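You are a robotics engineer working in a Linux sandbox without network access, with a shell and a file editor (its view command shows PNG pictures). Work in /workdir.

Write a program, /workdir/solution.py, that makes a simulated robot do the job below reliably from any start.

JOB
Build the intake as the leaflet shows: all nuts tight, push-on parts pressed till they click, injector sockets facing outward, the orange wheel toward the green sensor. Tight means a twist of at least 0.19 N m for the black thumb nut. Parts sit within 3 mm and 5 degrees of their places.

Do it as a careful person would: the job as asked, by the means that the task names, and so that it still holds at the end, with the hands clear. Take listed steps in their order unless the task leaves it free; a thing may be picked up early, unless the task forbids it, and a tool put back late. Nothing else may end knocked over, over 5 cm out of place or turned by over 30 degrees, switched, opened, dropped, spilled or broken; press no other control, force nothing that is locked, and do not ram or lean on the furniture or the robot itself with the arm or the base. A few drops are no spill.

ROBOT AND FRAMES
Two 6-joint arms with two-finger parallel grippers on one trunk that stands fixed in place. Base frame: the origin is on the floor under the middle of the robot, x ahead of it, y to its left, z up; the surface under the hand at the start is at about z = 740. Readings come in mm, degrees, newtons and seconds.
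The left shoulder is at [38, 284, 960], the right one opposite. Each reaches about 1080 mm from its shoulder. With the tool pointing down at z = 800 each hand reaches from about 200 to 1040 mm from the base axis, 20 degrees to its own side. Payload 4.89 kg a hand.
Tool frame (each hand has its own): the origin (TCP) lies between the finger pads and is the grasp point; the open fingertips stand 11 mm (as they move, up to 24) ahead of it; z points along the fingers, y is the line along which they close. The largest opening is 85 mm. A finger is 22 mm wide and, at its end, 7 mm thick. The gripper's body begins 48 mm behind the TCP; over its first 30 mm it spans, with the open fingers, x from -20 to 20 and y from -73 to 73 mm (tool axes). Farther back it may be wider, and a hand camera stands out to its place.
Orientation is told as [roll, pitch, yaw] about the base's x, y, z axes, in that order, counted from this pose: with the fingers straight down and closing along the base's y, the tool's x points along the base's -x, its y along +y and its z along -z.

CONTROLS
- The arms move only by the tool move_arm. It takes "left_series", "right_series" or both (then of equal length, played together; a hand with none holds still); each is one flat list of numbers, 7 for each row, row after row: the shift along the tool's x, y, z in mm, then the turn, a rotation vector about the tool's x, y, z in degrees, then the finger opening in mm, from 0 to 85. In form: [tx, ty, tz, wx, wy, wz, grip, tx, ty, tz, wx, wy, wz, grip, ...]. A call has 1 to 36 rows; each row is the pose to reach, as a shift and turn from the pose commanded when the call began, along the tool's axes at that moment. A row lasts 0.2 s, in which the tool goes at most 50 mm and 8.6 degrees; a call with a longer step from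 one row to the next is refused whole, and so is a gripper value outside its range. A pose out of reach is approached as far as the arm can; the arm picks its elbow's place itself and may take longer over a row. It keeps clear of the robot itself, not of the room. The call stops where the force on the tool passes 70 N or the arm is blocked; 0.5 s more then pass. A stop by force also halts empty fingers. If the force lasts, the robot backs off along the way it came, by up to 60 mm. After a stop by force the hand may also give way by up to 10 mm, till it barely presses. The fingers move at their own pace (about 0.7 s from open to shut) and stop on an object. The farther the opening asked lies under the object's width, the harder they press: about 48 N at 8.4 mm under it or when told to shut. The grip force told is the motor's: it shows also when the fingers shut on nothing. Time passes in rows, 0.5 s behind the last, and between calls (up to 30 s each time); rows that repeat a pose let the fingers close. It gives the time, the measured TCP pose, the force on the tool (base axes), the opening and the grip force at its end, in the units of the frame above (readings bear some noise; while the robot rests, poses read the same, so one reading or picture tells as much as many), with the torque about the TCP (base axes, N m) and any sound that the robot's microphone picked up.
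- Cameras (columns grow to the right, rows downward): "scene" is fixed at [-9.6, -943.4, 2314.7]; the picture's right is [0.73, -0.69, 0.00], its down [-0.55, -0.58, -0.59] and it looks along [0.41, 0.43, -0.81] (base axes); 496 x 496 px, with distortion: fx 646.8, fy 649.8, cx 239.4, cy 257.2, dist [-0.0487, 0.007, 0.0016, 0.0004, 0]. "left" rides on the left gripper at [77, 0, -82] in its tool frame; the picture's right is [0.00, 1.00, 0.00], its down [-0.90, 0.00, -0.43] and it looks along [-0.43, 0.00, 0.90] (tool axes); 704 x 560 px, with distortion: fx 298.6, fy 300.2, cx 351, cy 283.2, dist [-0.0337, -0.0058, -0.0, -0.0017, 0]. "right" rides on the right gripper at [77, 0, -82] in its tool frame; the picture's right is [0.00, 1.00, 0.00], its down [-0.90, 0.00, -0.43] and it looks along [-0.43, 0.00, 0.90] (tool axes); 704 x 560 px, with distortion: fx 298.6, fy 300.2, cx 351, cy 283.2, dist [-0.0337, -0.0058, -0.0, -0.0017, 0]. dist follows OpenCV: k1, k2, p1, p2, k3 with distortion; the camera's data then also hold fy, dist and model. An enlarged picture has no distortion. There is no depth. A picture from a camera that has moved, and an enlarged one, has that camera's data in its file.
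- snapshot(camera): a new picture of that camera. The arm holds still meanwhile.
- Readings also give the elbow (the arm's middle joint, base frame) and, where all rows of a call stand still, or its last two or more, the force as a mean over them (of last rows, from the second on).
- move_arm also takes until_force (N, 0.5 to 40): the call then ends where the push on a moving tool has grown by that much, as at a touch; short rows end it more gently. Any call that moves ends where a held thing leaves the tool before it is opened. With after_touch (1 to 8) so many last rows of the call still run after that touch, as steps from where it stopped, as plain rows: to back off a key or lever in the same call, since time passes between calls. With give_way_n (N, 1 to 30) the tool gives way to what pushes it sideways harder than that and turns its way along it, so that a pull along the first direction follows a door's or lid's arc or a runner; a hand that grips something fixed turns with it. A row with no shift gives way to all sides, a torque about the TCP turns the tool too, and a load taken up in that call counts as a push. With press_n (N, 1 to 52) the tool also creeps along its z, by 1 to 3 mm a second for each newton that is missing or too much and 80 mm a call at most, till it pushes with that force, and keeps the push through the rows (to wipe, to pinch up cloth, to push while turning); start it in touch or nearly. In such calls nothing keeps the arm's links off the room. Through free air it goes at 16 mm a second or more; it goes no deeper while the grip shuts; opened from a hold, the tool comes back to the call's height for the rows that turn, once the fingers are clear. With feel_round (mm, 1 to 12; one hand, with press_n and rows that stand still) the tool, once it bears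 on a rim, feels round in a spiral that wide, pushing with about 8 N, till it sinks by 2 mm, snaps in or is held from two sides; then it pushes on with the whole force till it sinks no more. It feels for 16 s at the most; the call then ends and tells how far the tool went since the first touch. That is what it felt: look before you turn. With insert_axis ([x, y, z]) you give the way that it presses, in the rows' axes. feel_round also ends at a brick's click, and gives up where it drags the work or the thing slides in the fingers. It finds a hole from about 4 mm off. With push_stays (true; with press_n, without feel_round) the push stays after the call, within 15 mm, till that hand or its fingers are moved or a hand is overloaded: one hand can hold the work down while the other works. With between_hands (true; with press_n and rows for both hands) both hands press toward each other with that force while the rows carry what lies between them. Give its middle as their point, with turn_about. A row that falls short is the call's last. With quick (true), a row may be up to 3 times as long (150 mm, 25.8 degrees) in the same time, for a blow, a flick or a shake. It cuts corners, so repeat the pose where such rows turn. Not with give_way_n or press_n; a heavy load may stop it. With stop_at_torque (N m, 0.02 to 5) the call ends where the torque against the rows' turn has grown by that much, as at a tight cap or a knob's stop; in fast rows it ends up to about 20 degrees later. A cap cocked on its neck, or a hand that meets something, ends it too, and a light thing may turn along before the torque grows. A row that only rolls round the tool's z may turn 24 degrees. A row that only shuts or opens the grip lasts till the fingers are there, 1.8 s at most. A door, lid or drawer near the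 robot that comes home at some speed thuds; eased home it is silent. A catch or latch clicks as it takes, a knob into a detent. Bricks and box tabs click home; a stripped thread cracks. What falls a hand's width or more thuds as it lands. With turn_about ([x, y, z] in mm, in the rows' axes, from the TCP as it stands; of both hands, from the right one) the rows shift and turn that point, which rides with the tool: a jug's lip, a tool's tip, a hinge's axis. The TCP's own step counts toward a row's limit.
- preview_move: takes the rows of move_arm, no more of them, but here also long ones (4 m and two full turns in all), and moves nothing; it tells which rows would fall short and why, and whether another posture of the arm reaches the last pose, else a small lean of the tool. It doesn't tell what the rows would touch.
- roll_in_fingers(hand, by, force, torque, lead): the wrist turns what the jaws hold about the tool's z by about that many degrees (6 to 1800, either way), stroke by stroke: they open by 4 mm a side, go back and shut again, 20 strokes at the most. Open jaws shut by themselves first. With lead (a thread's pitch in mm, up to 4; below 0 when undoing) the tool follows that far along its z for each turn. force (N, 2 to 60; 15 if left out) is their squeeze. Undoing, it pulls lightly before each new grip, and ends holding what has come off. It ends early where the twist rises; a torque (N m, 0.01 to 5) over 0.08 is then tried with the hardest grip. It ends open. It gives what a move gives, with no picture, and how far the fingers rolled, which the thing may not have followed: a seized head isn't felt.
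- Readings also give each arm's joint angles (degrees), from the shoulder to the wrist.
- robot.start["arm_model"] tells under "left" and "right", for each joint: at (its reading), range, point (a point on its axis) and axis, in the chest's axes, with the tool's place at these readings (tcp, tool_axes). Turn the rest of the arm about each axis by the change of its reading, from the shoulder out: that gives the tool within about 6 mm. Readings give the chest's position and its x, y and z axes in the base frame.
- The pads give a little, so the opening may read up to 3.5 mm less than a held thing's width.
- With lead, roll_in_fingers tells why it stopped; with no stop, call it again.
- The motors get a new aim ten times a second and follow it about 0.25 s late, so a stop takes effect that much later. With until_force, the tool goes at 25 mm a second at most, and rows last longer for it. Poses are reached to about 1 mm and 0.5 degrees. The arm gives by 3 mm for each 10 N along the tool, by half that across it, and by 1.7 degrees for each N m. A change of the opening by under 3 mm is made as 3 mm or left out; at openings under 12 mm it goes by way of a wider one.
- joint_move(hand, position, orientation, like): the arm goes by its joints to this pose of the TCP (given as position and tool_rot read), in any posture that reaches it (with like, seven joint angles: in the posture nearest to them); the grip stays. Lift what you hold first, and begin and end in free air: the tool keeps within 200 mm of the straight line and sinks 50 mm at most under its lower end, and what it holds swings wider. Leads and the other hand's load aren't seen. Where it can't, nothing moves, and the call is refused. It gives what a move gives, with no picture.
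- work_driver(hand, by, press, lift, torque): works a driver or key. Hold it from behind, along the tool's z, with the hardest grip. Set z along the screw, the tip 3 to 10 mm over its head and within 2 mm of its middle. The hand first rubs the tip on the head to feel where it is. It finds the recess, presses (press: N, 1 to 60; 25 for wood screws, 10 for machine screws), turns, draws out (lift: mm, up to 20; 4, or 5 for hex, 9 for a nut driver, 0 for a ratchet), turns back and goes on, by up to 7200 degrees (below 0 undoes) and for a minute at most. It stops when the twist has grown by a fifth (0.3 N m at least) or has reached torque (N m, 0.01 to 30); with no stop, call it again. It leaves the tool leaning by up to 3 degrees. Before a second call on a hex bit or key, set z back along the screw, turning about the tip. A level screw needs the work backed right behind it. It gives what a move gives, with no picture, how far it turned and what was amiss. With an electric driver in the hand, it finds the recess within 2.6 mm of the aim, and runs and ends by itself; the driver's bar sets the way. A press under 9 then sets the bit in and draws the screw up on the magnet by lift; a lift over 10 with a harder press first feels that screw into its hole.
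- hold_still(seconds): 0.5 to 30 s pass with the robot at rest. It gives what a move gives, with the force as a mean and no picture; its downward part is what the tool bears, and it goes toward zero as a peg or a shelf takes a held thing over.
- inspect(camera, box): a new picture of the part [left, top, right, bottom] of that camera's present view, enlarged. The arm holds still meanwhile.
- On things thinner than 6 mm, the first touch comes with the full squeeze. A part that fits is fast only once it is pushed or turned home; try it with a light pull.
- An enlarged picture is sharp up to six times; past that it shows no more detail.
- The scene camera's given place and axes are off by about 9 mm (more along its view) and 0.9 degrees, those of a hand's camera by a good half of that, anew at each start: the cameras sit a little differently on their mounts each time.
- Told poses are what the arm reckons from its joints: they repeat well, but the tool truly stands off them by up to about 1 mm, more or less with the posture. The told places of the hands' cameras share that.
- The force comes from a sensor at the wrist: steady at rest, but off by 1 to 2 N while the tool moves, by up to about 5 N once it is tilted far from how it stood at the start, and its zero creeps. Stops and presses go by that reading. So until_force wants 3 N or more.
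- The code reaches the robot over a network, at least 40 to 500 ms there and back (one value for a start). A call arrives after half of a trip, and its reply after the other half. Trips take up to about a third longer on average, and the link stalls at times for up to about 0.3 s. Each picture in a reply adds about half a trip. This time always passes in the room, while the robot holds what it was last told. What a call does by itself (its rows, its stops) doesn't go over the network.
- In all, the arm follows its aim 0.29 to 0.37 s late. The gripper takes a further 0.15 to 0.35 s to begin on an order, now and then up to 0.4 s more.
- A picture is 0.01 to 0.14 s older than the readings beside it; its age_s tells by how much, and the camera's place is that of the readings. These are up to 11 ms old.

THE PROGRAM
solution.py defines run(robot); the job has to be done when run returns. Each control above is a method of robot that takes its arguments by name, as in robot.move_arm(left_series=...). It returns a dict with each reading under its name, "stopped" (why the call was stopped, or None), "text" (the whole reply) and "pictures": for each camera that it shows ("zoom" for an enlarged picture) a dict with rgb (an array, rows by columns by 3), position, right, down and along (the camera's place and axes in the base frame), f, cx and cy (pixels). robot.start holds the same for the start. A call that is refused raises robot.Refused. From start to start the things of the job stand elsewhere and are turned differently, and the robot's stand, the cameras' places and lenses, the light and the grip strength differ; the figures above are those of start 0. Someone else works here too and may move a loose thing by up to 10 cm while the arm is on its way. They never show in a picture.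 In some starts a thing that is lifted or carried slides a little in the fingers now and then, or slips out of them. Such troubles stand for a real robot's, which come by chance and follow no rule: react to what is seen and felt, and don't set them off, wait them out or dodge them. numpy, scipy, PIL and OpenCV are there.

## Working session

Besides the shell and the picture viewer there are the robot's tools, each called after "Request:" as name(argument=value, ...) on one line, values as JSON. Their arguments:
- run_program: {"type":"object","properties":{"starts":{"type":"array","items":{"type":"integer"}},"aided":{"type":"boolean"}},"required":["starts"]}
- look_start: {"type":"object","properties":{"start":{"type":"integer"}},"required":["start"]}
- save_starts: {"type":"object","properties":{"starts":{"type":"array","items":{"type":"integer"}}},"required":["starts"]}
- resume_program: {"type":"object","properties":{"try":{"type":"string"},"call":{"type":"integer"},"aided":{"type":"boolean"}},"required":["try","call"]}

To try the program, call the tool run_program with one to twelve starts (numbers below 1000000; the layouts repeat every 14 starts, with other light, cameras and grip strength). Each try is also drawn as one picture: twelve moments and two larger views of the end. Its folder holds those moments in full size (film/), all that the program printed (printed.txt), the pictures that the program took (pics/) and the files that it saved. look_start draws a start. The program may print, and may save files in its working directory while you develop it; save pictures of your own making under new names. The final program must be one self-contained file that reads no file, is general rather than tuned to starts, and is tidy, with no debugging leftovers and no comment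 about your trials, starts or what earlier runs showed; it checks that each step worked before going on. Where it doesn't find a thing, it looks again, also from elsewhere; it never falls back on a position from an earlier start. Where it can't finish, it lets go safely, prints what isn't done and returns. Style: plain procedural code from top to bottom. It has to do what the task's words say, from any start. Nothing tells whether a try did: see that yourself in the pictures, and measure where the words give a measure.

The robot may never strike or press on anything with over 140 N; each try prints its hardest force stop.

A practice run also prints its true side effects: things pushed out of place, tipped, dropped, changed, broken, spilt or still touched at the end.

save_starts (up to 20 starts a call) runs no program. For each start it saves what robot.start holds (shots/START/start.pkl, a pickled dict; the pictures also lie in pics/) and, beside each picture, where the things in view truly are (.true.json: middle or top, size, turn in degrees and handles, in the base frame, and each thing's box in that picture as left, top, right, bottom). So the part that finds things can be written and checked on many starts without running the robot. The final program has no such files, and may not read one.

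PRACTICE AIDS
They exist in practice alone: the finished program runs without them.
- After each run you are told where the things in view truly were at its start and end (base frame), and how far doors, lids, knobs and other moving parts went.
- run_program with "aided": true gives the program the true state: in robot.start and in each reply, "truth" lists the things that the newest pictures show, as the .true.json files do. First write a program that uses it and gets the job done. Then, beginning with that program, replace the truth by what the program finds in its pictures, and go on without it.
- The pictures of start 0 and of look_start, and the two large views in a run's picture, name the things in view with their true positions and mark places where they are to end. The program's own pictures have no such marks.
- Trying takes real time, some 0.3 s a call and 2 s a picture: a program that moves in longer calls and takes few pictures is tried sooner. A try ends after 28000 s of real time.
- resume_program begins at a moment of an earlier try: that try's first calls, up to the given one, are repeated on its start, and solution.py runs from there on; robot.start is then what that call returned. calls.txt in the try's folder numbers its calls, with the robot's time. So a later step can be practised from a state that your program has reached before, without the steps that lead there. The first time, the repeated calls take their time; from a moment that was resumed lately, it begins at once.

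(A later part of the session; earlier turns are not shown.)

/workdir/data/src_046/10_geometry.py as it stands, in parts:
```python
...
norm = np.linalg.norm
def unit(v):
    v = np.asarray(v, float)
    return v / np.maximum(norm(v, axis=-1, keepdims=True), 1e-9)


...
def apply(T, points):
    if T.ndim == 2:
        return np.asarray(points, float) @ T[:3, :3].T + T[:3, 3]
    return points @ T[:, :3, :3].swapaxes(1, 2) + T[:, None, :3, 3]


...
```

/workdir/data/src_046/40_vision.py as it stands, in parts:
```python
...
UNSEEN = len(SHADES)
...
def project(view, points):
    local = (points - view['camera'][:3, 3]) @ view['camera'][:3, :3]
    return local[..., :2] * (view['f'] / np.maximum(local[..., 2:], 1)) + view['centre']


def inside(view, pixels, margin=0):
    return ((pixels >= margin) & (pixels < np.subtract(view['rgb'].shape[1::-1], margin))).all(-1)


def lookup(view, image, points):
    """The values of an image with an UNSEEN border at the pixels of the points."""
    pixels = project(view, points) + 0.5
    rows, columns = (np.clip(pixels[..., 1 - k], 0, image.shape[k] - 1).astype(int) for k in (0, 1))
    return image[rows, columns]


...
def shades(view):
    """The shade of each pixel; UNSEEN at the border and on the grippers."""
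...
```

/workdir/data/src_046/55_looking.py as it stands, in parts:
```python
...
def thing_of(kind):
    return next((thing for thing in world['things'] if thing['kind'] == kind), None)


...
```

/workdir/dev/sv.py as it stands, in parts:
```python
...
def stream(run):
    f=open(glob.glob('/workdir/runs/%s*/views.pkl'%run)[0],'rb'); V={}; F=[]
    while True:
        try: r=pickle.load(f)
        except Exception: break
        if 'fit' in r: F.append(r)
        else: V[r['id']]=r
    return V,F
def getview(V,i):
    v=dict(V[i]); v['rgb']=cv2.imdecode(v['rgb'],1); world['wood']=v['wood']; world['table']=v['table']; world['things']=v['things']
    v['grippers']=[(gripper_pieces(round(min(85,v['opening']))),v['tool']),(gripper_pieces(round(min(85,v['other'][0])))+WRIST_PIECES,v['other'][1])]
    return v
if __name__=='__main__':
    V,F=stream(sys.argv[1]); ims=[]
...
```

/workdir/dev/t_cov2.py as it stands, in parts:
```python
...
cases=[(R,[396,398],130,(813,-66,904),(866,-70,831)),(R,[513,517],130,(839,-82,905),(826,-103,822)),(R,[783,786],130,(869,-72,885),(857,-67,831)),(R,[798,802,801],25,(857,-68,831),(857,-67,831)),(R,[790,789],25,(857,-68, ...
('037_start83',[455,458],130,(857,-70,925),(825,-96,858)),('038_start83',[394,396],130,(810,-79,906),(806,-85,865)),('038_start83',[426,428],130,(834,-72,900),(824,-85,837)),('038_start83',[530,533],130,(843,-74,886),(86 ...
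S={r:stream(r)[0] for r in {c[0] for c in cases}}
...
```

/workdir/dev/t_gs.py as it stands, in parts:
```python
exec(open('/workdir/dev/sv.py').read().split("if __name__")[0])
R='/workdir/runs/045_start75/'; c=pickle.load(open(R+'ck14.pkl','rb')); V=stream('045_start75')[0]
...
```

Request:
run_program(starts=[84,85,86,87,88,89,90,91,92,93,94,95])

```text
start 84: the program ran to its end; ended at 1905 s after 689 calls; force stops 0; side effects: none; picture: runs/046_start84/film.png
truly, at the start (base frame, mm): red fuel rail middle [731.0, 72.0, 754.0], turned 174.0 degrees; carbon plenum cover middle [572.0, -169.0, 769.0], turned -86.0 degrees; short silver trumpet middle [592.0, -531.0, 758.0], turned -136.0 degrees; long blue trumpet middle [890.0, -217.0, 767.0], turned 80.0 degrees; long blue trumpet middle [785.0, -599.0, 767.0], turned 171.0 degrees; short silver trumpet middle [729.0, -381.0, 758.0], turned 158.0 degrees; fuel injector middle [807.0, 349.0, 748.0], turned 69.0 degrees; fuel injector middle [626.0, 191.0, 748.0], turned -109.0 degrees; fuel injector middle [948.0, 189.0, 748.0], turned -108.0 degrees; fuel injector middle [665.0, -113.0, 750.0], turned 148.0 degrees; black thumb nut middle [535.0, 140.0, 747.0], turned -81.0 degrees; black thumb nut middle [723.0, 295.0, 747.0], turned -29.0 degrees; black thumb nut middle [795.0, 252.0, 747.0], turned 17.0 degrees; black thumb nut middle [600.0, 318.0, 747.0], turned -80.0 degrees; grey pressure sensor middle [588.0, -404.0, 750.0], turned -29.0 degrees; green temperature sensor middle [736.0, -658.0, 749.0], turned 163.0 degrees
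truly, at the end (base frame, mm): red fuel rail middle [716.0, -178.0, 813.0], turned -90.0 degrees; carbon plenum cover middle [807.0, -169.0, 831.0], turned -90.0 degrees; fuel injector middle [725.0, -138.0, 782.0], turned -89.0 degrees; fuel injector middle [725.0, -74.0, 782.0], turned -90.0 degrees; fuel injector middle [725.0, -266.0, 782.0], turned -89.0 degrees; fuel injector middle [725.0, -202.0, 782.0], turned -90.0 degrees; black thumb nut middle [702.0, -234.0, 834.0], turned -22.0 degrees; black thumb nut middle [792.0, -2.0, 813.0], turned 34.0 degrees; black thumb nut middle [792.0, -338.0, 813.0], turned 131.0 degrees; black thumb nut middle [702.0, -106.0, 834.0], turned 13.0 degrees; grey pressure sensor middle [808.0, -87.0, 860.0], turned 90.0 degrees; green temperature sensor middle [807.0, -251.0, 860.0], turned 93.0 degrees; white restrictor middle [807.0, -169.0, 881.0], turned -179.0 degrees; throttle body middle [807.0, -174.0, 920.0], turned -90.0 degrees; red air filter middle [807.0, -169.0, 955.0], turned -136.0 degrees
Trouble: the blue trumpet slipped out
The intake is built.

start 85: the program ran to its end; ended at 1982 s after 665 calls; force stops 0; side effects: none; picture: runs/046_start85/film.png
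truly, at the start (base frame, mm): red fuel rail middle [807.0, 74.0, 754.0], turned 7.0 degrees; carbon plenum cover middle [579.0, -253.0, 769.0], turned -93.0 degrees; short silver trumpet middle [639.0, -639.0, 758.0], turned -1.0 degrees; long blue trumpet middle [904.0, -343.0, 767.0], turned 126.0 degrees; long blue trumpet middle [1025.0, -577.0, 767.0], turned -97.0 degrees; short silver trumpet middle [770.0, -412.0, 758.0], turned -144.0 degrees; fuel injector middle [832.0, 239.0, 748.0], turned -79.0 degrees; fuel injector middle [893.0, -106.0, 748.0], turned 108.0 degrees; fuel injector middle [665.0, -65.0, 750.0], turned -164.0 degrees; fuel injector middle [1007.0, 222.0, 748.0], turned 37.0 degrees; black thumb nut middle [770.0, 263.0, 747.0], turned -112.0 degrees; black thumb nut middle [686.0, 362.0, 747.0], turned -89.0 degrees; black thumb nut middle [628.0, 168.0, 747.0], turned 79.0 degrees; black thumb nut middle [611.0, 80.0, 747.0], turned 31.0 degrees; grey pressure sensor middle [858.0, -567.0, 750.0], turned 47.0 degrees; green temperature sensor middle [534.0, -601.0, 749.0], turned 146.0 degrees
truly, at the end (base frame, mm): red fuel rail middle [716.0, -178.0, 813.0], turned -90.0 degrees; carbon plenum cover middle [809.0, -170.0, 831.0], turned -90.0 degrees; fuel injector middle [725.0, -74.0, 782.0], turned -90.0 degrees; fuel injector middle [725.0, -202.0, 782.0], turned -90.0 degrees; fuel injector middle [725.0, -266.0, 782.0], turned -90.0 degrees; fuel injector middle [725.0, -138.0, 782.0], turned -90.0 degrees; black thumb nut middle [792.0, -338.0, 813.0], turned -83.0 degrees; black thumb nut middle [792.0, -2.0, 813.0], turned -18.0 degrees; black thumb nut middle [702.0, -234.0, 834.0], turned 142.0 degrees; black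 thumb nut middle [702.0, -106.0, 834.0], turned 96.0 degrees; grey pressure sensor middle [809.0, -88.0, 860.0], turned 90.0 degrees; green temperature sensor middle [809.0, -252.0, 860.0], turned 91.0 degrees; white restrictor middle [809.0, -170.0, 881.0], turned -162.0 degrees; throttle body middle [809.0, -174.0, 920.0], turned -89.0 degrees; red air filter middle [809.0, -170.0, 955.0], turned 98.0 degrees
The intake is built.

start 86: the program ran to its end; ended at 2101 s after 742 calls; force stops 0; side effects: none; picture: runs/046_start86/film.png
truly, at the start (base frame, mm): red fuel rail middle [830.0, 109.0, 754.0], turned -177.0 degrees; carbon plenum cover middle [717.0, -137.0, 769.0], turned -98.0 degrees; short silver trumpet middle [950.0, -711.0, 758.0], turned -126.0 degrees; long blue trumpet middle [890.0, -381.0, 767.0], turned 132.0 degrees; long blue trumpet middle [762.0, -397.0, 767.0], turned -117.0 degrees; short silver trumpet middle [923.0, -605.0, 758.0], turned 108.0 degrees; fuel injector middle [653.0, 142.0, 748.0], turned -95.0 degrees; fuel injector middle [936.0, 250.0, 748.0], turned -84.0 degrees; fuel injector middle [798.0, 339.0, 748.0], turned 22.0 degrees; fuel injector middle [1010.0, -23.0, 748.0], turned 70.0 degrees; black thumb nut middle [830.0, 262.0, 747.0], turned -84.0 degrees; black thumb nut middle [677.0, 216.0, 747.0], turned 42.0 degrees; black thumb nut middle [614.0, -101.0, 747.0], turned 147.0 degrees; black thumb nut middle [731.0, 207.0, 747.0], turned -161.0 degrees; grey pressure sensor middle [893.0, -484.0, 750.0], turned 30.0 degrees; green temperature sensor middle [852.0, -549.0, 749.0], turned 35.0 degrees
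truly, at the end (base frame, mm): red fuel rail middle [816.0, -178.0, 813.0], turned -90.0 degrees; carbon plenum cover middle [908.0, -170.0, 831.0], turned -90.0 degrees; fuel injector middle [825.0, -74.0, 782.0], turned -90.0 degrees; fuel injector middle [825.0, -202.0, 782.0], turned -90.0 degrees; fuel injector middle [825.0, -138.0, 782.0], turned -90.0 degrees; fuel injector middle [825.0, -266.0, 782.0], turned -90.0 degrees; black thumb nut middle [892.0, -338.0, 813.0], turned -28.0 degrees; black thumb nut middle [802.0, -234.0, 834.0], turned 44.0 degrees; black thumb nut middle [802.0, -106.0, 834.0], turned -132.0 degrees; black thumb nut middle [892.0, -2.0, 813.0], turned -27.0 degrees; grey pressure sensor middle [908.0, -88.0, 860.0], turned 90.0 degrees; green temperature sensor middle [908.0, -252.0, 860.0], turned -140.0 degrees; white restrictor middle [908.0, -170.0, 881.0], turned -46.0 degrees; throttle body middle [908.0, -175.0, 920.0], turned -89.0 degrees; red air filter middle [908.0, -170.0, 955.0], turned -81.0 degrees
Trouble: the filter slipped out
The intake is built.

start 87: the program ran to its end; ended at 1775 s after 662 calls; force stops 0; side effects: none; picture: runs/046_start87/film.png
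truly, at the start (base frame, mm): red fuel rail middle [724.0, 132.0, 754.0], turned 165.0 degrees; carbon plenum cover middle [549.0, -146.0, 769.0], turned -84.0 degrees; short silver trumpet middle [754.0, -648.0, 758.0], turned -88.0 degrees; long blue trumpet middle [840.0, -415.0, 767.0], turned 134.0 degrees; long blue trumpet middle [559.0, -555.0, 767.0], turned 72.0 degrees; short silver trumpet middle [599.0, -374.0, 758.0], turned -88.0 degrees; fuel injector middle [949.0, 273.0, 748.0], turned -52.0 degrees; fuel injector middle [545.0, 339.0, 748.0], turned -159.0 degrees; fuel injector middle [783.0, 365.0, 748.0], turned 90.0 degrees; fuel injector middle [795.0, 295.0, 748.0], turned 101.0 degrees; black thumb nut middle [509.0, 83.0, 747.0], turned -38.0 degrees; black thumb nut middle [720.0, 311.0, 747.0], turned -149.0 degrees; black thumb nut middle [530.0, 216.0, 747.0], turned -175.0 degrees; black thumb nut middle [491.0, 286.0, 747.0], turned 134.0 degrees; grey pressure sensor middle [491.0, -432.0, 750.0], turned -132.0 degrees; green temperature sensor middle [676.0, -500.0, 749.0], turned -153.0 degrees
truly, at the end (base frame, mm): red fuel rail middle [666.0, -128.0, 813.0], turned -90.0 degrees; carbon plenum cover middle [758.0, -120.0, 831.0], turned -90.0 degrees; fuel injector middle [675.0, -152.0, 782.0], turned -90.0 degrees; fuel injector middle [675.0, -24.0, 782.0], turned -91.0 degrees; fuel injector middle [675.0, -88.0, 782.0], turned -90.0 degrees; fuel injector middle [675.0, -216.0, 782.0], turned -90.0 degrees; black thumb nut middle [652.0, -184.0, 834.0], turned 23.0 degrees; black thumb nut middle [742.0, -288.0, 813.0], turned -145.0 degrees; black thumb nut middle [742.0, 48.0, 813.0], turned -114.0 degrees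; black thumb nut middle [652.0, -56.0, 834.0], turned -158.0 degrees; grey pressure sensor middle [758.0, -38.0, 860.0], turned 90.0 degrees; green temperature sensor middle [758.0, -202.0, 860.0], turned 85.0 degrees; white restrictor middle [758.0, -120.0, 881.0], turned -48.0 degrees; throttle body middle [758.0, -124.0, 920.0], turned -88.0 degrees; red air filter middle [758.0, -120.0, 955.0], turned -105.0 degrees
Trouble: the injector is no longer at its place
The intake is built.

start 88: the program ran to its end; ended at 1910 s after 677 calls; force stops 0; side effects: none; picture: runs/046_start88/film.png
truly, at the start (base frame, mm): red fuel rail middle [665.0, 239.0, 754.0], turned 180.0 degrees; carbon plenum cover middle [546.0, -20.0, 769.0], turned -90.0 degrees; short silver trumpet middle [850.0, -310.0, 758.0], turned 95.0 degrees; long blue trumpet middle [844.0, -95.0, 767.0], turned -133.0 degrees; long blue trumpet middle [815.0, -430.0, 767.0], turned -79.0 degrees; short silver trumpet middle [588.0, -426.0, 758.0], turned 172.0 degrees; fuel injector middle [464.0, 291.0, 748.0], turned -66.0 degrees; fuel injector middle [564.0, 490.0, 748.0], turned 125.0 degrees; fuel injector middle [842.0, 459.0, 748.0], turned -105.0 degrees; fuel injector middle [902.0, 274.0, 748.0], turned -133.0 degrees; black thumb nut middle [512.0, 227.0, 747.0], turned -7.0 degrees; black thumb nut middle [687.0, 182.0, 747.0], turned 176.0 degrees; black thumb nut middle [550.0, 318.0, 747.0], turned -110.0 degrees; black thumb nut middle [718.0, 427.0, 747.0], turned 19.0 degrees; grey pressure sensor middle [609.0, -270.0, 750.0], turned 26.0 degrees; green temperature sensor middle [611.0, -319.0, 749.0], turned -155.0 degrees
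truly, at the end (base frame, mm): red fuel rail middle [666.0, -29.0, 813.0], turned -90.0 degrees; carbon plenum cover middle [759.0, -20.0, 831.0], turned -90.0 degrees; fuel injector middle [675.0, 76.0, 782.0], turned -90.0 degrees; fuel injector middle [675.0, -116.0, 782.0], turned -89.0 degrees; fuel injector middle [675.0, 12.0, 782.0], turned -90.0 degrees; fuel injector middle [675.0, -52.0, 782.0], turned -90.0 degrees; black thumb nut middle [652.0, 44.0, 834.0], turned 62.0 degrees; black thumb nut middle [742.0, -188.0, 813.0], turned 166.0 degrees; black thumb nut middle [652.0, -84.0, 834.0], turned -59.0 degrees; black thumb nut middle [742.0, 148.0, 813.0], turned 102.0 degrees; grey pressure sensor middle [759.0, 62.0, 860.0], turned 90.0 degrees; green temperature sensor middle [759.0, -102.0, 860.0], turned -48.0 degrees; white restrictor middle [759.0, -20.0, 881.0], turned -167.0 degrees; throttle body middle [759.0, -24.0, 920.0], turned -90.0 degrees; red air filter middle [759.0, -20.0, 955.0], turned -161.0 degrees
Trouble: the injector is no longer at its place
The intake is built.

start 89: the program ran to its end; ended at 2189 s after 720 calls; force stops 0; side effects: none; picture: runs/046_start89/film.png
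truly, at the start (base frame, mm): red fuel rail middle [665.0, 389.0, 754.0], turned 180.0 degrees; carbon plenum cover middle [532.0, 142.0, 769.0], turned -92.0 degrees; short silver trumpet middle [859.0, -109.0, 758.0], turned -91.0 degrees; long blue trumpet middle [875.0, 67.0, 767.0], turned -77.0 degrees; long blue trumpet middle [590.0, -375.0, 767.0], turned -86.0 degrees; short silver trumpet middle [712.0, -269.0, 758.0], turned -71.0 degrees; fuel injector middle [569.0, 467.0, 748.0], turned 60.0 degrees; fuel injector middle [834.0, 179.0, 748.0], turned -35.0 degrees; fuel injector middle [819.0, 336.0, 748.0], turned 13.0 degrees; fuel injector middle [579.0, 563.0, 748.0], turned 149.0 degrees; black thumb nut middle [854.0, 258.0, 747.0], turned 141.0 degrees; black thumb nut middle [616.0, 251.0, 747.0], turned 113.0 degrees; black thumb nut middle [624.0, 141.0, 747.0], turned 143.0 degrees; black thumb nut middle [846.0, 563.0, 747.0], turned -167.0 degrees; grey pressure sensor middle [605.0, -275.0, 750.0], turned -44.0 degrees; green temperature sensor middle [540.0, -144.0, 749.0], turned 61.0 degrees
truly, at the end (base frame, mm): red fuel rail middle [666.0, 122.0, 813.0], turned -90.0 degrees; carbon plenum cover middle [758.0, 130.0, 831.0], turned -90.0 degrees; fuel injector middle [675.0, 226.0, 782.0], turned -90.0 degrees; fuel injector middle [675.0, 34.0, 782.0], turned -90.0 degrees; fuel injector middle [675.0, 98.0, 782.0], turned -90.0 degrees; fuel injector middle [675.0, 162.0, 782.0], turned -89.0 degrees; black thumb nut middle [742.0, 298.0, 813.0], turned -99.0 degrees; black thumb nut middle [652.0, 194.0, 834.0], turned -175.0 degrees; black thumb nut middle [742.0, -38.0, 813.0], turned -117.0 degrees; black thumb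 nut middle [652.0, 66.0, 834.0], turned -119.0 degrees; grey pressure sensor middle [758.0, 212.0, 860.0], turned -90.0 degrees; green temperature sensor middle [758.0, 48.0, 860.0], turned -25.0 degrees; white restrictor middle [758.0, 130.0, 881.0], turned -27.0 degrees; throttle body middle [758.0, 125.0, 920.0], turned -89.0 degrees; red air filter middle [758.0, 130.0, 955.0], turned 68.0 degrees; injector block middle [718.0, 475.0, 747.0], turned -90.0 degrees
Trouble: the blue trumpet is no longer at its place
Trouble: the silver trumpet slipped out
Trouble: the fingers missed the nut
The intake is built.

start 90: the program ran to its end; ended at 1858 s after 656 calls; force stops 0; side effects: none; picture: runs/046_start90/film.png
truly, at the start (base frame, mm): red fuel rail middle [799.0, 106.0, 754.0], turned 176.0 degrees; carbon plenum cover middle [678.0, -137.0, 769.0], turned -86.0 degrees; short silver trumpet middle [952.0, -291.0, 758.0], turned 26.0 degrees; long blue trumpet middle [953.0, -507.0, 767.0], turned 28.0 degrees; long blue trumpet middle [729.0, -378.0, 767.0], turned -138.0 degrees; short silver trumpet middle [821.0, -395.0, 758.0], turned 97.0 degrees; fuel injector middle [618.0, 329.0, 748.0], turned 46.0 degrees; fuel injector middle [891.0, 328.0, 748.0], turned 124.0 degrees; fuel injector middle [790.0, 259.0, 748.0], turned -103.0 degrees; fuel injector middle [828.0, 31.0, 750.0], turned 18.0 degrees; black thumb nut middle [643.0, 186.0, 747.0], turned -84.0 degrees; black thumb nut middle [631.0, 92.0, 747.0], turned -52.0 degrees; black thumb nut middle [1049.0, 125.0, 747.0], turned -153.0 degrees; black thumb nut middle [711.0, 293.0, 747.0], turned 71.0 degrees; grey pressure sensor middle [756.0, -493.0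, 750.0], turned -38.0 degrees; green temperature sensor middle [809.0, -486.0, 749.0], turned -134.0 degrees
truly, at the end (base frame, mm): red fuel rail middle [766.0, -178.0, 813.0], turned -90.0 degrees; carbon plenum cover middle [858.0, -170.0, 831.0], turned -90.0 degrees; fuel injector middle [775.0, -74.0, 782.0], turned -90.0 degrees; fuel injector middle [775.0, -202.0, 782.0], turned -90.0 degrees; fuel injector middle [775.0, -138.0, 782.0], turned -90.0 degrees; fuel injector middle [775.0, -266.0, 782.0], turned -90.0 degrees; black thumb nut middle [752.0, -234.0, 834.0], turned -28.0 degrees; black thumb nut middle [752.0, -106.0, 834.0], turned 14.0 degrees; black thumb nut middle [842.0, -338.0, 813.0], turned -102.0 degrees; black thumb nut middle [842.0, -2.0, 813.0], turned 89.0 degrees; grey pressure sensor middle [858.0, -88.0, 860.0], turned 90.0 degrees; green temperature sensor middle [858.0, -252.0, 860.0], turned -64.0 degrees; white restrictor middle [858.0, -170.0, 881.0], turned -40.0 degrees; throttle body middle [858.0, -175.0, 920.0], turned -91.0 degrees; red air filter middle [858.0, -170.0, 955.0], turned 171.0 degrees
Trouble: the grey sensor is no longer at its place
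The intake is built.

start 91: the program ran to its end; ended at 1919 s after 696 calls; force stops 0; side effects: none; picture: runs/046_start91/film.png
truly, at the start (base frame, mm): red fuel rail middle [691.0, 416.0, 754.0], turned -31.0 degrees; carbon plenum cover middle [603.0, -36.0, 769.0], turned 91.0 degrees; short silver trumpet middle [603.0, -525.0, 758.0], turned -98.0 degrees; long blue trumpet middle [682.0, -485.0, 767.0], turned 63.0 degrees; long blue trumpet middle [795.0, -578.0, 767.0], turned 139.0 degrees; short silver trumpet middle [712.0, -310.0, 758.0], turned -6.0 degrees; fuel injector middle [877.0, 59.0, 748.0], turned 173.0 degrees; fuel injector middle [927.0, 132.0, 748.0], turned 61.0 degrees; fuel injector middle [525.0, 317.0, 748.0], turned 35.0 degrees; fuel injector middle [848.0, 132.0, 748.0], turned -96.0 degrees; black thumb nut middle [730.0, 204.0, 747.0], turned 23.0 degrees; black thumb nut middle [646.0, 199.0, 747.0], turned 86.0 degrees; black thumb nut middle [959.0, 193.0, 747.0], turned 175.0 degrees; black thumb nut middle [591.0, 287.0, 747.0], turned 170.0 degrees; grey pressure sensor middle [853.0, -390.0, 750.0], turned 16.0 degrees; green temperature sensor middle [539.0, -296.0, 749.0], turned -76.0 degrees
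truly, at the end (base frame, mm): red fuel rail middle [717.0, -78.0, 813.0], turned -90.0 degrees; carbon plenum cover middle [807.0, -70.0, 831.0], turned -90.0 degrees; fuel injector middle [725.0, -166.0, 782.0], turned -90.0 degrees; fuel injector middle [725.0, -38.0, 782.0], turned -89.0 degrees; fuel injector middle [725.0, 26.0, 782.0], turned -90.0 degrees; fuel injector middle [725.0, -102.0, 782.0], turned -90.0 degrees; black thumb nut middle [792.0, 98.0, 813.0], turned 109.0 degrees; black thumb nut middle [702.0, -134.0, 834.0], turned 163.0 degrees; black thumb nut middle [792.0, -238.0, 813.0], turned -39.0 degrees; black thumb nut middle [702.0, -6.0, 834.0], turned -118.0 degrees; grey pressure sensor middle [807.0, 12.0, 860.0], turned 89.0 degrees; green temperature sensor middle [807.0, -152.0, 860.0], turned -44.0 degrees; white restrictor middle [807.0, -70.0, 881.0], turned -135.0 degrees; throttle body middle [807.0, -74.0, 920.0], turned -89.0 degrees; red air filter middle [807.0, -70.0, 955.0], turned 69.0 degrees
The intake is built.

start 92: the program ran to its end; ended at 2206 s after 750 calls; force stops 0; side effects: none; picture: runs/046_start92/film.png
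truly, at the start (base frame, mm): red fuel rail middle [645.0, 131.0, 754.0], turned 180.0 degrees; carbon plenum cover middle [572.0, -117.0, 769.0], turned -81.0 degrees; short silver trumpet middle [666.0, -564.0, 758.0], turned 20.0 degrees; long blue trumpet middle [905.0, -494.0, 767.0], turned -113.0 degrees; long blue trumpet middle [863.0, -261.0, 767.0], turned -84.0 degrees; short silver trumpet middle [491.0, -354.0, 758.0], turned -103.0 degrees; fuel injector middle [680.0, 400.0, 748.0], turned 128.0 degrees; fuel injector middle [842.0, 249.0, 748.0], turned 10.0 degrees; fuel injector middle [502.0, 228.0, 748.0], turned 85.0 degrees; fuel injector middle [848.0, 95.0, 748.0], turned -39.0 degrees; black thumb nut middle [730.0, 328.0, 747.0], turned -90.0 degrees; black thumb nut middle [585.0, 358.0, 747.0], turned 142.0 degrees; black thumb nut middle [841.0, 188.0, 747.0], turned -113.0 degrees; black thumb nut middle [574.0, 198.0, 747.0], turned 80.0 degrees; grey pressure sensor middle [921.0, -343.0, 750.0], turned -74.0 degrees; green temperature sensor middle [602.0, -497.0, 749.0], turned -112.0 degrees
truly, at the end (base frame, mm): red fuel rail middle [666.0, -128.0, 813.0], turned -90.0 degrees; carbon plenum cover middle [757.0, -120.0, 831.0], turned -90.0 degrees; fuel injector middle [675.0, -88.0, 782.0], turned -90.0 degrees; fuel injector middle [675.0, -216.0, 782.0], turned -90.0 degrees; fuel injector middle [675.0, -24.0, 782.0], turned -90.0 degrees; fuel injector middle [675.0, -152.0, 782.0], turned -90.0 degrees; black thumb nut middle [742.0, 48.0, 813.0], turned -53.0 degrees; black thumb nut middle [652.0, -56.0, 834.0], turned -166.0 degrees; black thumb nut middle [742.0, -288.0, 813.0], turned -67.0 degrees; black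 thumb nut middle [652.0, -184.0, 834.0], turned 144.0 degrees; grey pressure sensor middle [757.0, -38.0, 860.0], turned -90.0 degrees; green temperature sensor middle [757.0, -202.0, 860.0], turned -62.0 degrees; white restrictor middle [757.0, -120.0, 881.0], turned -50.0 degrees; throttle body middle [757.0, -124.0, 920.0], turned -89.0 degrees; red air filter middle [757.0, -120.0, 955.0], turned 23.0 degrees
Trouble: the injector slipped out
Trouble: the fingers missed the injector
Trouble: the table was not felt where it should be
The intake is built.

start 93: the program ran to its end; ended at 1980 s after 735 calls; force stops 0; side effects: none; picture: runs/046_start93/film.png
truly, at the start (base frame, mm): red fuel rail middle [1012.0, 448.0, 754.0], turned 61.0 degrees; carbon plenum cover middle [662.0, -3.0, 769.0], turned -92.0 degrees; short silver trumpet middle [870.0, -354.0, 758.0], turned 85.0 degrees; long blue trumpet middle [925.0, -171.0, 767.0], turned -55.0 degrees; long blue trumpet middle [806.0, -257.0, 767.0], turned 75.0 degrees; short silver trumpet middle [960.0, -386.0, 758.0], turned -4.0 degrees; fuel injector middle [575.0, 293.0, 748.0], turned 42.0 degrees; fuel injector middle [733.0, 503.0, 748.0], turned -159.0 degrees; fuel injector middle [791.0, 235.0, 750.0], turned 33.0 degrees; fuel injector middle [626.0, 528.0, 748.0], turned -23.0 degrees; black thumb nut middle [699.0, 413.0, 747.0], turned -97.0 degrees; black thumb nut middle [799.0, 294.0, 747.0], turned 96.0 degrees; black thumb nut middle [725.0, 272.0, 747.0], turned -167.0 degrees; black thumb nut middle [853.0, 446.0, 747.0], turned 111.0 degrees; grey pressure sensor middle [761.0, -503.0, 750.0], turned -100.0 degrees; green temperature sensor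 middle [583.0, -233.0, 749.0], turned 57.0 degrees
truly, at the end (base frame, mm): red fuel rail middle [766.0, 22.0, 813.0], turned -90.0 degrees; carbon plenum cover middle [858.0, 30.0, 831.0], turned -90.0 degrees; fuel injector middle [775.0, 126.0, 782.0], turned -90.0 degrees; fuel injector middle [775.0, -2.0, 782.0], turned -90.0 degrees; fuel injector middle [775.0, -66.0, 782.0], turned -90.0 degrees; fuel injector middle [775.0, 62.0, 782.0], turned -90.0 degrees; black thumb nut middle [752.0, 94.0, 834.0], turned -39.0 degrees; black thumb nut middle [842.0, 198.0, 813.0], turned -176.0 degrees; black thumb nut middle [752.0, -34.0, 834.0], turned -104.0 degrees; black thumb nut middle [842.0, -138.0, 813.0], turned 177.0 degrees; grey pressure sensor middle [858.0, 112.0, 860.0], turned -90.0 degrees; green temperature sensor middle [858.0, -52.0, 860.0], turned -46.0 degrees; white restrictor middle [858.0, 30.0, 881.0], turned -146.0 degrees; throttle body middle [858.0, 25.0, 920.0], turned -89.0 degrees; red air filter middle [858.0, 30.0, 955.0], turned 150.0 degrees
Trouble: the right arm has no free way
Trouble: the silver trumpet is no longer at its place
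The intake is built.

start 94: the program ran to its end; ended at 2069 s after 725 calls; force stops 0; side effects: none; picture: runs/046_start94/film.png
truly, at the start (base frame, mm): red fuel rail middle [700.0, 248.0, 754.0], turned 178.0 degrees; carbon plenum cover middle [669.0, -57.0, 769.0], turned -91.0 degrees; short silver trumpet middle [950.0, -24.0, 758.0], turned 126.0 degrees; long blue trumpet middle [1007.0, -300.0, 767.0], turned 52.0 degrees; long blue trumpet middle [757.0, -334.0, 767.0], turned 157.0 degrees; short silver trumpet middle [961.0, -170.0, 758.0], turned -92.0 degrees; fuel injector middle [906.0, 226.0, 748.0], turned 122.0 degrees; fuel injector middle [669.0, 175.0, 748.0], turned 20.0 degrees; fuel injector middle [986.0, 296.0, 748.0], turned 95.0 degrees; fuel injector middle [650.0, 319.0, 748.0], turned -51.0 degrees; black thumb nut middle [785.0, 427.0, 747.0], turned 133.0 degrees; black thumb nut middle [636.0, 400.0, 747.0], turned -81.0 degrees; black thumb nut middle [898.0, 374.0, 747.0], turned 24.0 degrees; black thumb nut middle [709.0, 443.0, 747.0], turned -179.0 degrees; grey pressure sensor middle [801.0, -407.0, 750.0], turned -72.0 degrees; green temperature sensor middle [929.0, -288.0, 749.0], turned 166.0 degrees
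truly, at the end (base frame, mm): red fuel rail middle [767.0, -28.0, 813.0], turned -90.0 degrees; carbon plenum cover middle [857.0, -21.0, 831.0], turned -90.0 degrees; fuel injector middle [775.0, -52.0, 782.0], turned -90.0 degrees; fuel injector middle [775.0, 12.0, 782.0], turned -90.0 degrees; fuel injector middle [775.0, -116.0, 782.0], turned -90.0 degrees; fuel injector middle [775.0, 76.0, 782.0], turned -90.0 degrees; black thumb nut middle [842.0, 148.0, 813.0], turned -155.0 degrees; black thumb nut middle [752.0, 44.0, 834.0], turned -39.0 degrees; black thumb nut middle [842.0, -188.0, 813.0], turned 18.0 degrees; black thumb nut middle [752.0, -84.0, 834.0], turned -127.0 degrees; grey pressure sensor middle [857.0, 61.0, 860.0], turned 90.0 degrees; green temperature sensor middle [857.0, -103.0, 860.0], turned -73.0 degrees; white restrictor middle [857.0, -21.0, 881.0], turned -92.0 degrees; throttle body middle [857.0, -26.0, 920.0], turned -89.0 degrees; red air filter middle [857.0, -21.0, 955.0], turned 28.0 degrees
The intake is built.

start 95: the program ran to its end; ended at 1836 s after 642 calls; force stops 0; side effects: none; picture: runs/046_start95/film.png
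truly, at the start (base frame, mm): red fuel rail middle [605.0, 293.0, 754.0], turned -178.0 degrees; carbon plenum cover middle [429.0, 44.0, 769.0], turned -87.0 degrees; short silver trumpet middle [744.0, -63.0, 758.0], turned 179.0 degrees; long blue trumpet middle [485.0, -375.0, 767.0], turned 173.0 degrees; long blue trumpet middle [730.0, -248.0, 767.0], turned 106.0 degrees; short silver trumpet middle [786.0, -360.0, 758.0], turned 114.0 degrees; fuel injector middle [402.0, 316.0, 748.0], turned 71.0 degrees; fuel injector middle [583.0, 464.0, 748.0], turned 124.0 degrees; fuel injector middle [725.0, 142.0, 748.0], turned 178.0 degrees; fuel injector middle [689.0, 479.0, 748.0], turned 51.0 degrees; black thumb nut middle [525.0, 209.0, 747.0], turned 162.0 degrees; black thumb nut middle [391.0, 393.0, 747.0], turned 15.0 degrees; black thumb nut middle [860.0, 269.0, 747.0], turned 166.0 degrees; black thumb nut middle [500.0, 431.0, 747.0], turned 159.0 degrees; grey pressure sensor middle [517.0, 21.0, 750.0], turned -86.0 degrees; green temperature sensor middle [520.0, -89.0, 749.0], turned -33.0 degrees
truly, at the end (base frame, mm): red fuel rail middle [566.0, 22.0, 813.0], turned -90.0 degrees; carbon plenum cover middle [658.0, 29.0, 831.0], turned -90.0 degrees; fuel injector middle [575.0, 126.0, 782.0], turned -90.0 degrees; fuel injector middle [575.0, 62.0, 782.0], turned -89.0 degrees; fuel injector middle [575.0, -66.0, 782.0], turned -90.0 degrees; fuel injector middle [575.0, -2.0, 782.0], turned -90.0 degrees; black thumb nut middle [642.0, -138.0, 813.0], turned -99.0 degrees; black thumb nut middle [552.0, 94.0, 834.0], turned 64.0 degrees; black thumb nut middle [642.0, 198.0, 813.0], turned -108.0 degrees; black thumb nut middle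 [552.0, -34.0, 834.0], turned -166.0 degrees; grey pressure sensor middle [658.0, 111.0, 860.0], turned -90.0 degrees; green temperature sensor middle [658.0, -53.0, 860.0], turned -39.0 degrees; white restrictor middle [658.0, 29.0, 881.0], turned -7.0 degrees; throttle body middle [658.0, 24.0, 920.0], turned -89.0 degrees; red air filter middle [658.0, 29.0, 955.0], turned -70.0 degrees; injector block middle [618.0, 375.0, 747.0], turned -90.0 degrees
The intake is built.
```

```bash
cd /workdir; for s in 84 85 86 87 88 89 90 91 92 93 94 95; do f=runs/046_start$s/log.txt; echo "$s torque-stops $(grep -c 'torque asked' $f) snaps $(grep 'PRESS' $f | grep -c snap) leant $(grep -c leant $f) errors $(grep -c 'Error' $f) refused $(grep -c REFUSED $f) slips $(grep -c SLIP $f) crack $(grep -ci crack $f) $(tail -1 $f)"; done; grep -h "REPLY" runs/046_start*/log.txt | sed 's/^.*REPLY//; s/[0-9.-]\+/N/g' | cut -c1-200 | sort | uniq -c | sort -rn | head -20
```

```text
84 torque-stops 4 snaps 9 leant 0 errors 0 refused 0 slips 1 crack 0  689 1905.0  END cpu 188 rss 248
85 torque-stops 4 snaps 9 leant 0 errors 0 refused 0 slips 0 crack 0  665 1982.3  END cpu 148 rss 224
86 torque-stops 4 snaps 9 leant 0 errors 0 refused 0 slips 1 crack 0  742 2100.9  END cpu 205 rss 220
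87 torque-stops 4 snaps 9 leant 0 errors 0 refused 0 slips 0 crack 0  662 1774.9  END cpu 150 rss 223
88 torque-stops 4 snaps 9 leant 0 errors 0 refused 0 slips 0 crack 0  677 1909.6  END cpu 165 rss 227
89 torque-stops 4 snaps 9 leant 0 errors 0 refused 0 slips 1 crack 0  720 2189.2  END cpu 173 rss 247
90 torque-stops 4 snaps 9 leant 0 errors 0 refused 0 slips 0 crack 0  656 1858.1  END cpu 157 rss 246
91 torque-stops 4 snaps 9 leant 0 errors 0 refused 0 slips 0 crack 0  696 1918.7  END cpu 164 rss 227
92 torque-stops 4 snaps 9 leant 0 errors 0 refused 0 slips 3 crack 0  750 2206.3  END cpu 184 rss 228
93 torque-stops 4 snaps 9 leant 0 errors 0 refused 0 slips 0 crack 0  735 1980.4  END cpu 182 rss 223
94 torque-stops 4 snaps 9 leant 0 errors 0 refused 0 slips 0 crack 0  725 2069.1  END cpu 163 rss 224
95 torque-stops 4 snaps 9 leant 0 errors 0 refused 0 slips 0 crack 0  642 1835.5  END cpu 142 rss 225
     96  roll_in_fingers {'fingers rolled': N, 'strokes': N}
     48  roll_in_fingers {'stopped': 'the twist at the wrist rose to the torque asked for', 'fingers rolled': N, 'strokes': N}
      3  move_arm {'stopped': 'stopped in row N (right hand): the held thing left the tool; the commanded pose is now the measured one'}
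      2  move_arm {'stopped': 'stopped in row N (left hand): the held thing left the tool; the commanded pose is now the measured one'}
      2  move_arm {'heard': 'snap'}
      1  move_arm {'stopped': 'stopped in row N (left hand): the held thing left the tool; the commanded pose is now the measured one', 'heard': 'thud'}
```

```bash
cd /workdir && for s in 89 92 93; do echo == $s; grep -B7 -E "TROUBLE the (fingers|table|right arm has)" runs/046_start$s/log.txt | cut -c1-170 | head -24; done
```

```text
== 89
 462 1479.6   -> True
 462 1479.6  route_for nut[624. 140. 748.] arr
 462 1479.6   -> leg[left w23 (4, 2.5, 1) last=True cost5.1]
 462 1479.6  come_over nut[624. 140. 748.] leg[left w23 (4, 2.5, 1) last=True cost5.1]
 468 1499.6   fit nut v [468] q0.82 [1.4 0.6 0. ] [-0. -0.  0.]
 468 1499.6  pick_up nut[626. 141. 748.] leg[left w23 (4, 2.5, 1) last=True cost5.1]
 468 1499.6   grasp left nut[626. 141. 748.] [625.6 140.5 767.8]l0 23.20
 471 1505.4    TROUBLE the fingers missed the nut
== 92
 226  542.3    fit injector v [226] q0.41 [-2.1 -0.1  8.4] [0.  8.6 1.5]
 226  542.3    fit injector v [226] q0.37 [0. 0. 0.] [18.9 -1.3  0.1]
 226  542.3    fit injector v [226] q0.35 [-0.  0. -0.] [ 0.1 -0.   0. ]
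 230  552.6   fit injector v [230] q0.27 [ 2.7 -1.8  0.8] [ 0.5 -0.6 -1.3]
 231  554.5   grasp right injector[564.  65. 899.] [562.5  55.2 919. ]l30 17.00
 235  562.5    grip 0 -> 0.0 force 47.4
 236  565.1    grip 28.0 -> 28.0 force 0.0
 237  566.6    TROUBLE the fingers missed the injector
 239  573.6  lay_aside left
 239  573.6   put_down left [898.5 290.6 754.3]l90 5
 241  578.7    look_at_held left
 242  578.7     fit injector v [242] q0.21 [ 0.9 -0.2  0.8] [-0.  -0.7 -1.2]
 242  578.7     fit injector v [242] q0.30 [-2.1  0.  -8. ] [ 0.  14.3  3.8]
 242  578.7     fit injector v [242] q0.24 [-0.   0.1 -0. ] [ 5.5 -0.5  0.1]
 242  578.7     fit injector v [242] q0.20 [0.1 0.1 0.1] [ 0.2 -0.   0. ]
 246  586.2    TROUBLE the table was not felt where it should be
== 93
  43  126.8    grip 0 -> 16.6 force 64.8
  44  128.4  hand_over left leg[right w17 None last=None cost2.8]
  45  133.7   look_at_held left
  46  133.7    fit injector v [46] q0.38 [-0.3 -0.2 -0.4] [ 0.   0.  -6.5]
  46  133.7    fit injector v [46] q0.74 [-1.6  0.1 -1.2] [ 0.  19.5 -0.1]
  46  133.7    fit injector v [46] q0.64 [ 0.1 -0.1  0.1] [ 9.4 -0.  -3.4]
  46  133.7    fit injector v [46] q0.77 [-0.1  0.1  0. ] [-0.  0.  0.]
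  47  137.0   TROUBLE the right arm has no free way
```

View /workdir/runs/046_start92/film.png

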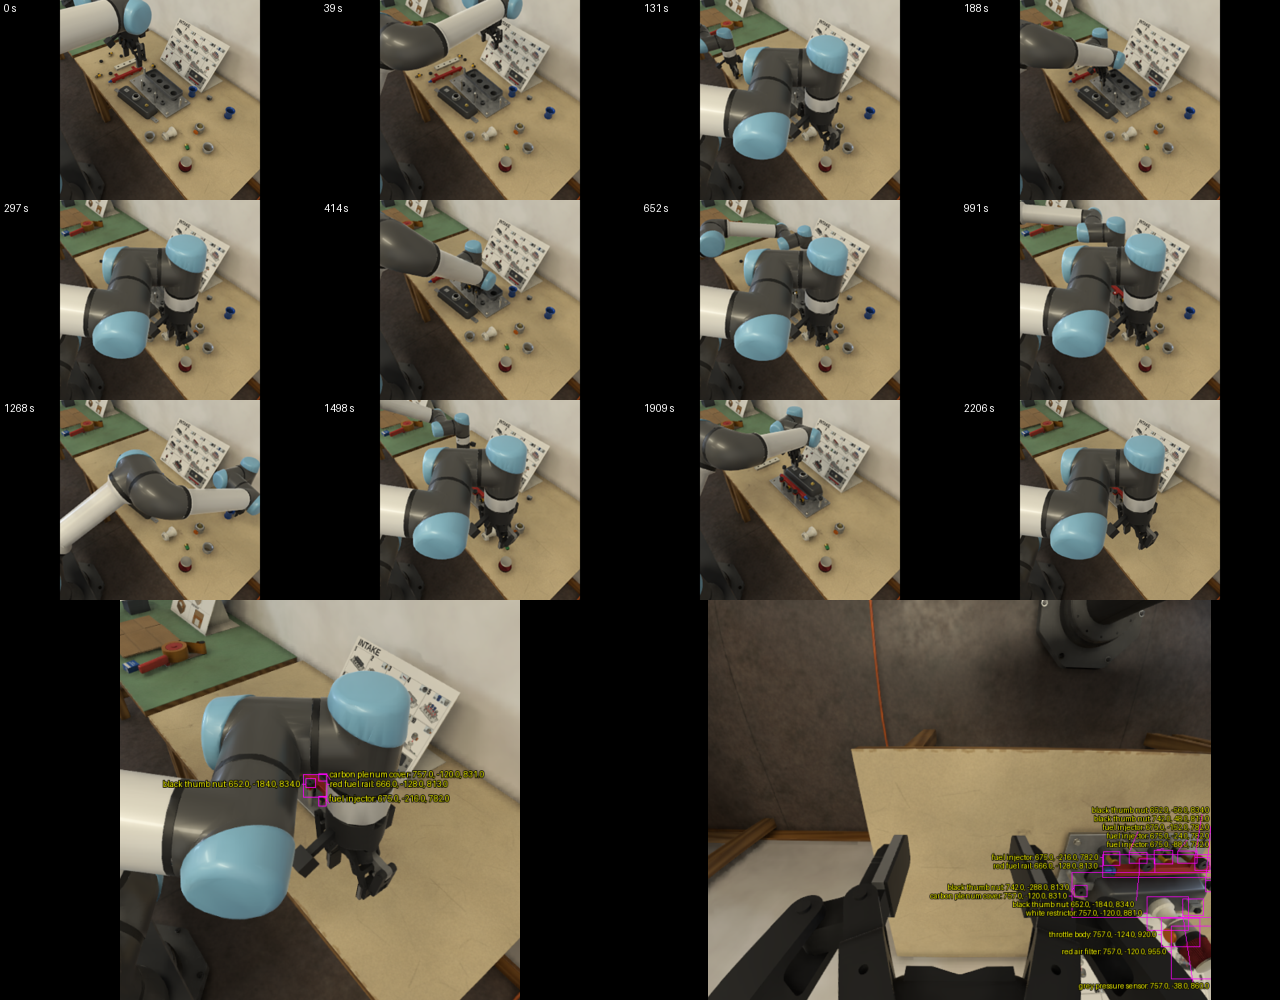

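```bash
cd /workdir && cat > dev/t_leaf.py <<'P'
exec(open('/workdir/dev/sv.py').read().split("if __name__")[0])
ims=[]
for run in ['046_start%d'%s for s in range(84,96)]+['037_start82','037_start83']:
    V,F=stream(run); ids=sorted(V); getview(V,ids[40]); L=thing_of('leaflet')['pose']
    u,w=np.meshgrid(np.linspace(213,-213,520),np.linspace(1,0,370)); P=apply(L,np.stack([152*w,u,263*w],-1).reshape(-1,3)); best=None
    for i in ids:
        if V[i]['f']>320: continue
        v=getview(V,i); q=P[::397]
        if ((q-v['camera'][:3,3])@v['camera'][:3,2]).min()<20: continue
        n=L[:3,:3]@unit([-263,0,152]); d=v['camera'][:3,3]-q.mean(0)
        if inside(v,project(v,q)).mean()<.8: continue
        s=np.mean(lookup(v,shades(v),q)!=UNSEEN)**6*(unit(d)@n)/norm(d)**2
        if best is None or s>best[0]: best=s,v
    v=best[1]; im=cv2.remap(v['rgb'],project(v,P).reshape(370,520,2).astype(np.float32),None,cv2.INTER_CUBIC)
    cv2.putText(im,run[-2:],(470,25),0,.8,(255,0,255),2); ims.append(im)
while len(ims)%4: ims.append(ims[0]*0)
cv2.imwrite('/workdir/v/leaf.png',np.vstack([np.hstack(ims[k:k+4]) for k in range(0,len(ims),4)])[...,::-1])
P
time python dev/t_leaf.py
```

```text
real	0m4.166s
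user	0m5.797s
sys	0m0.356s
```

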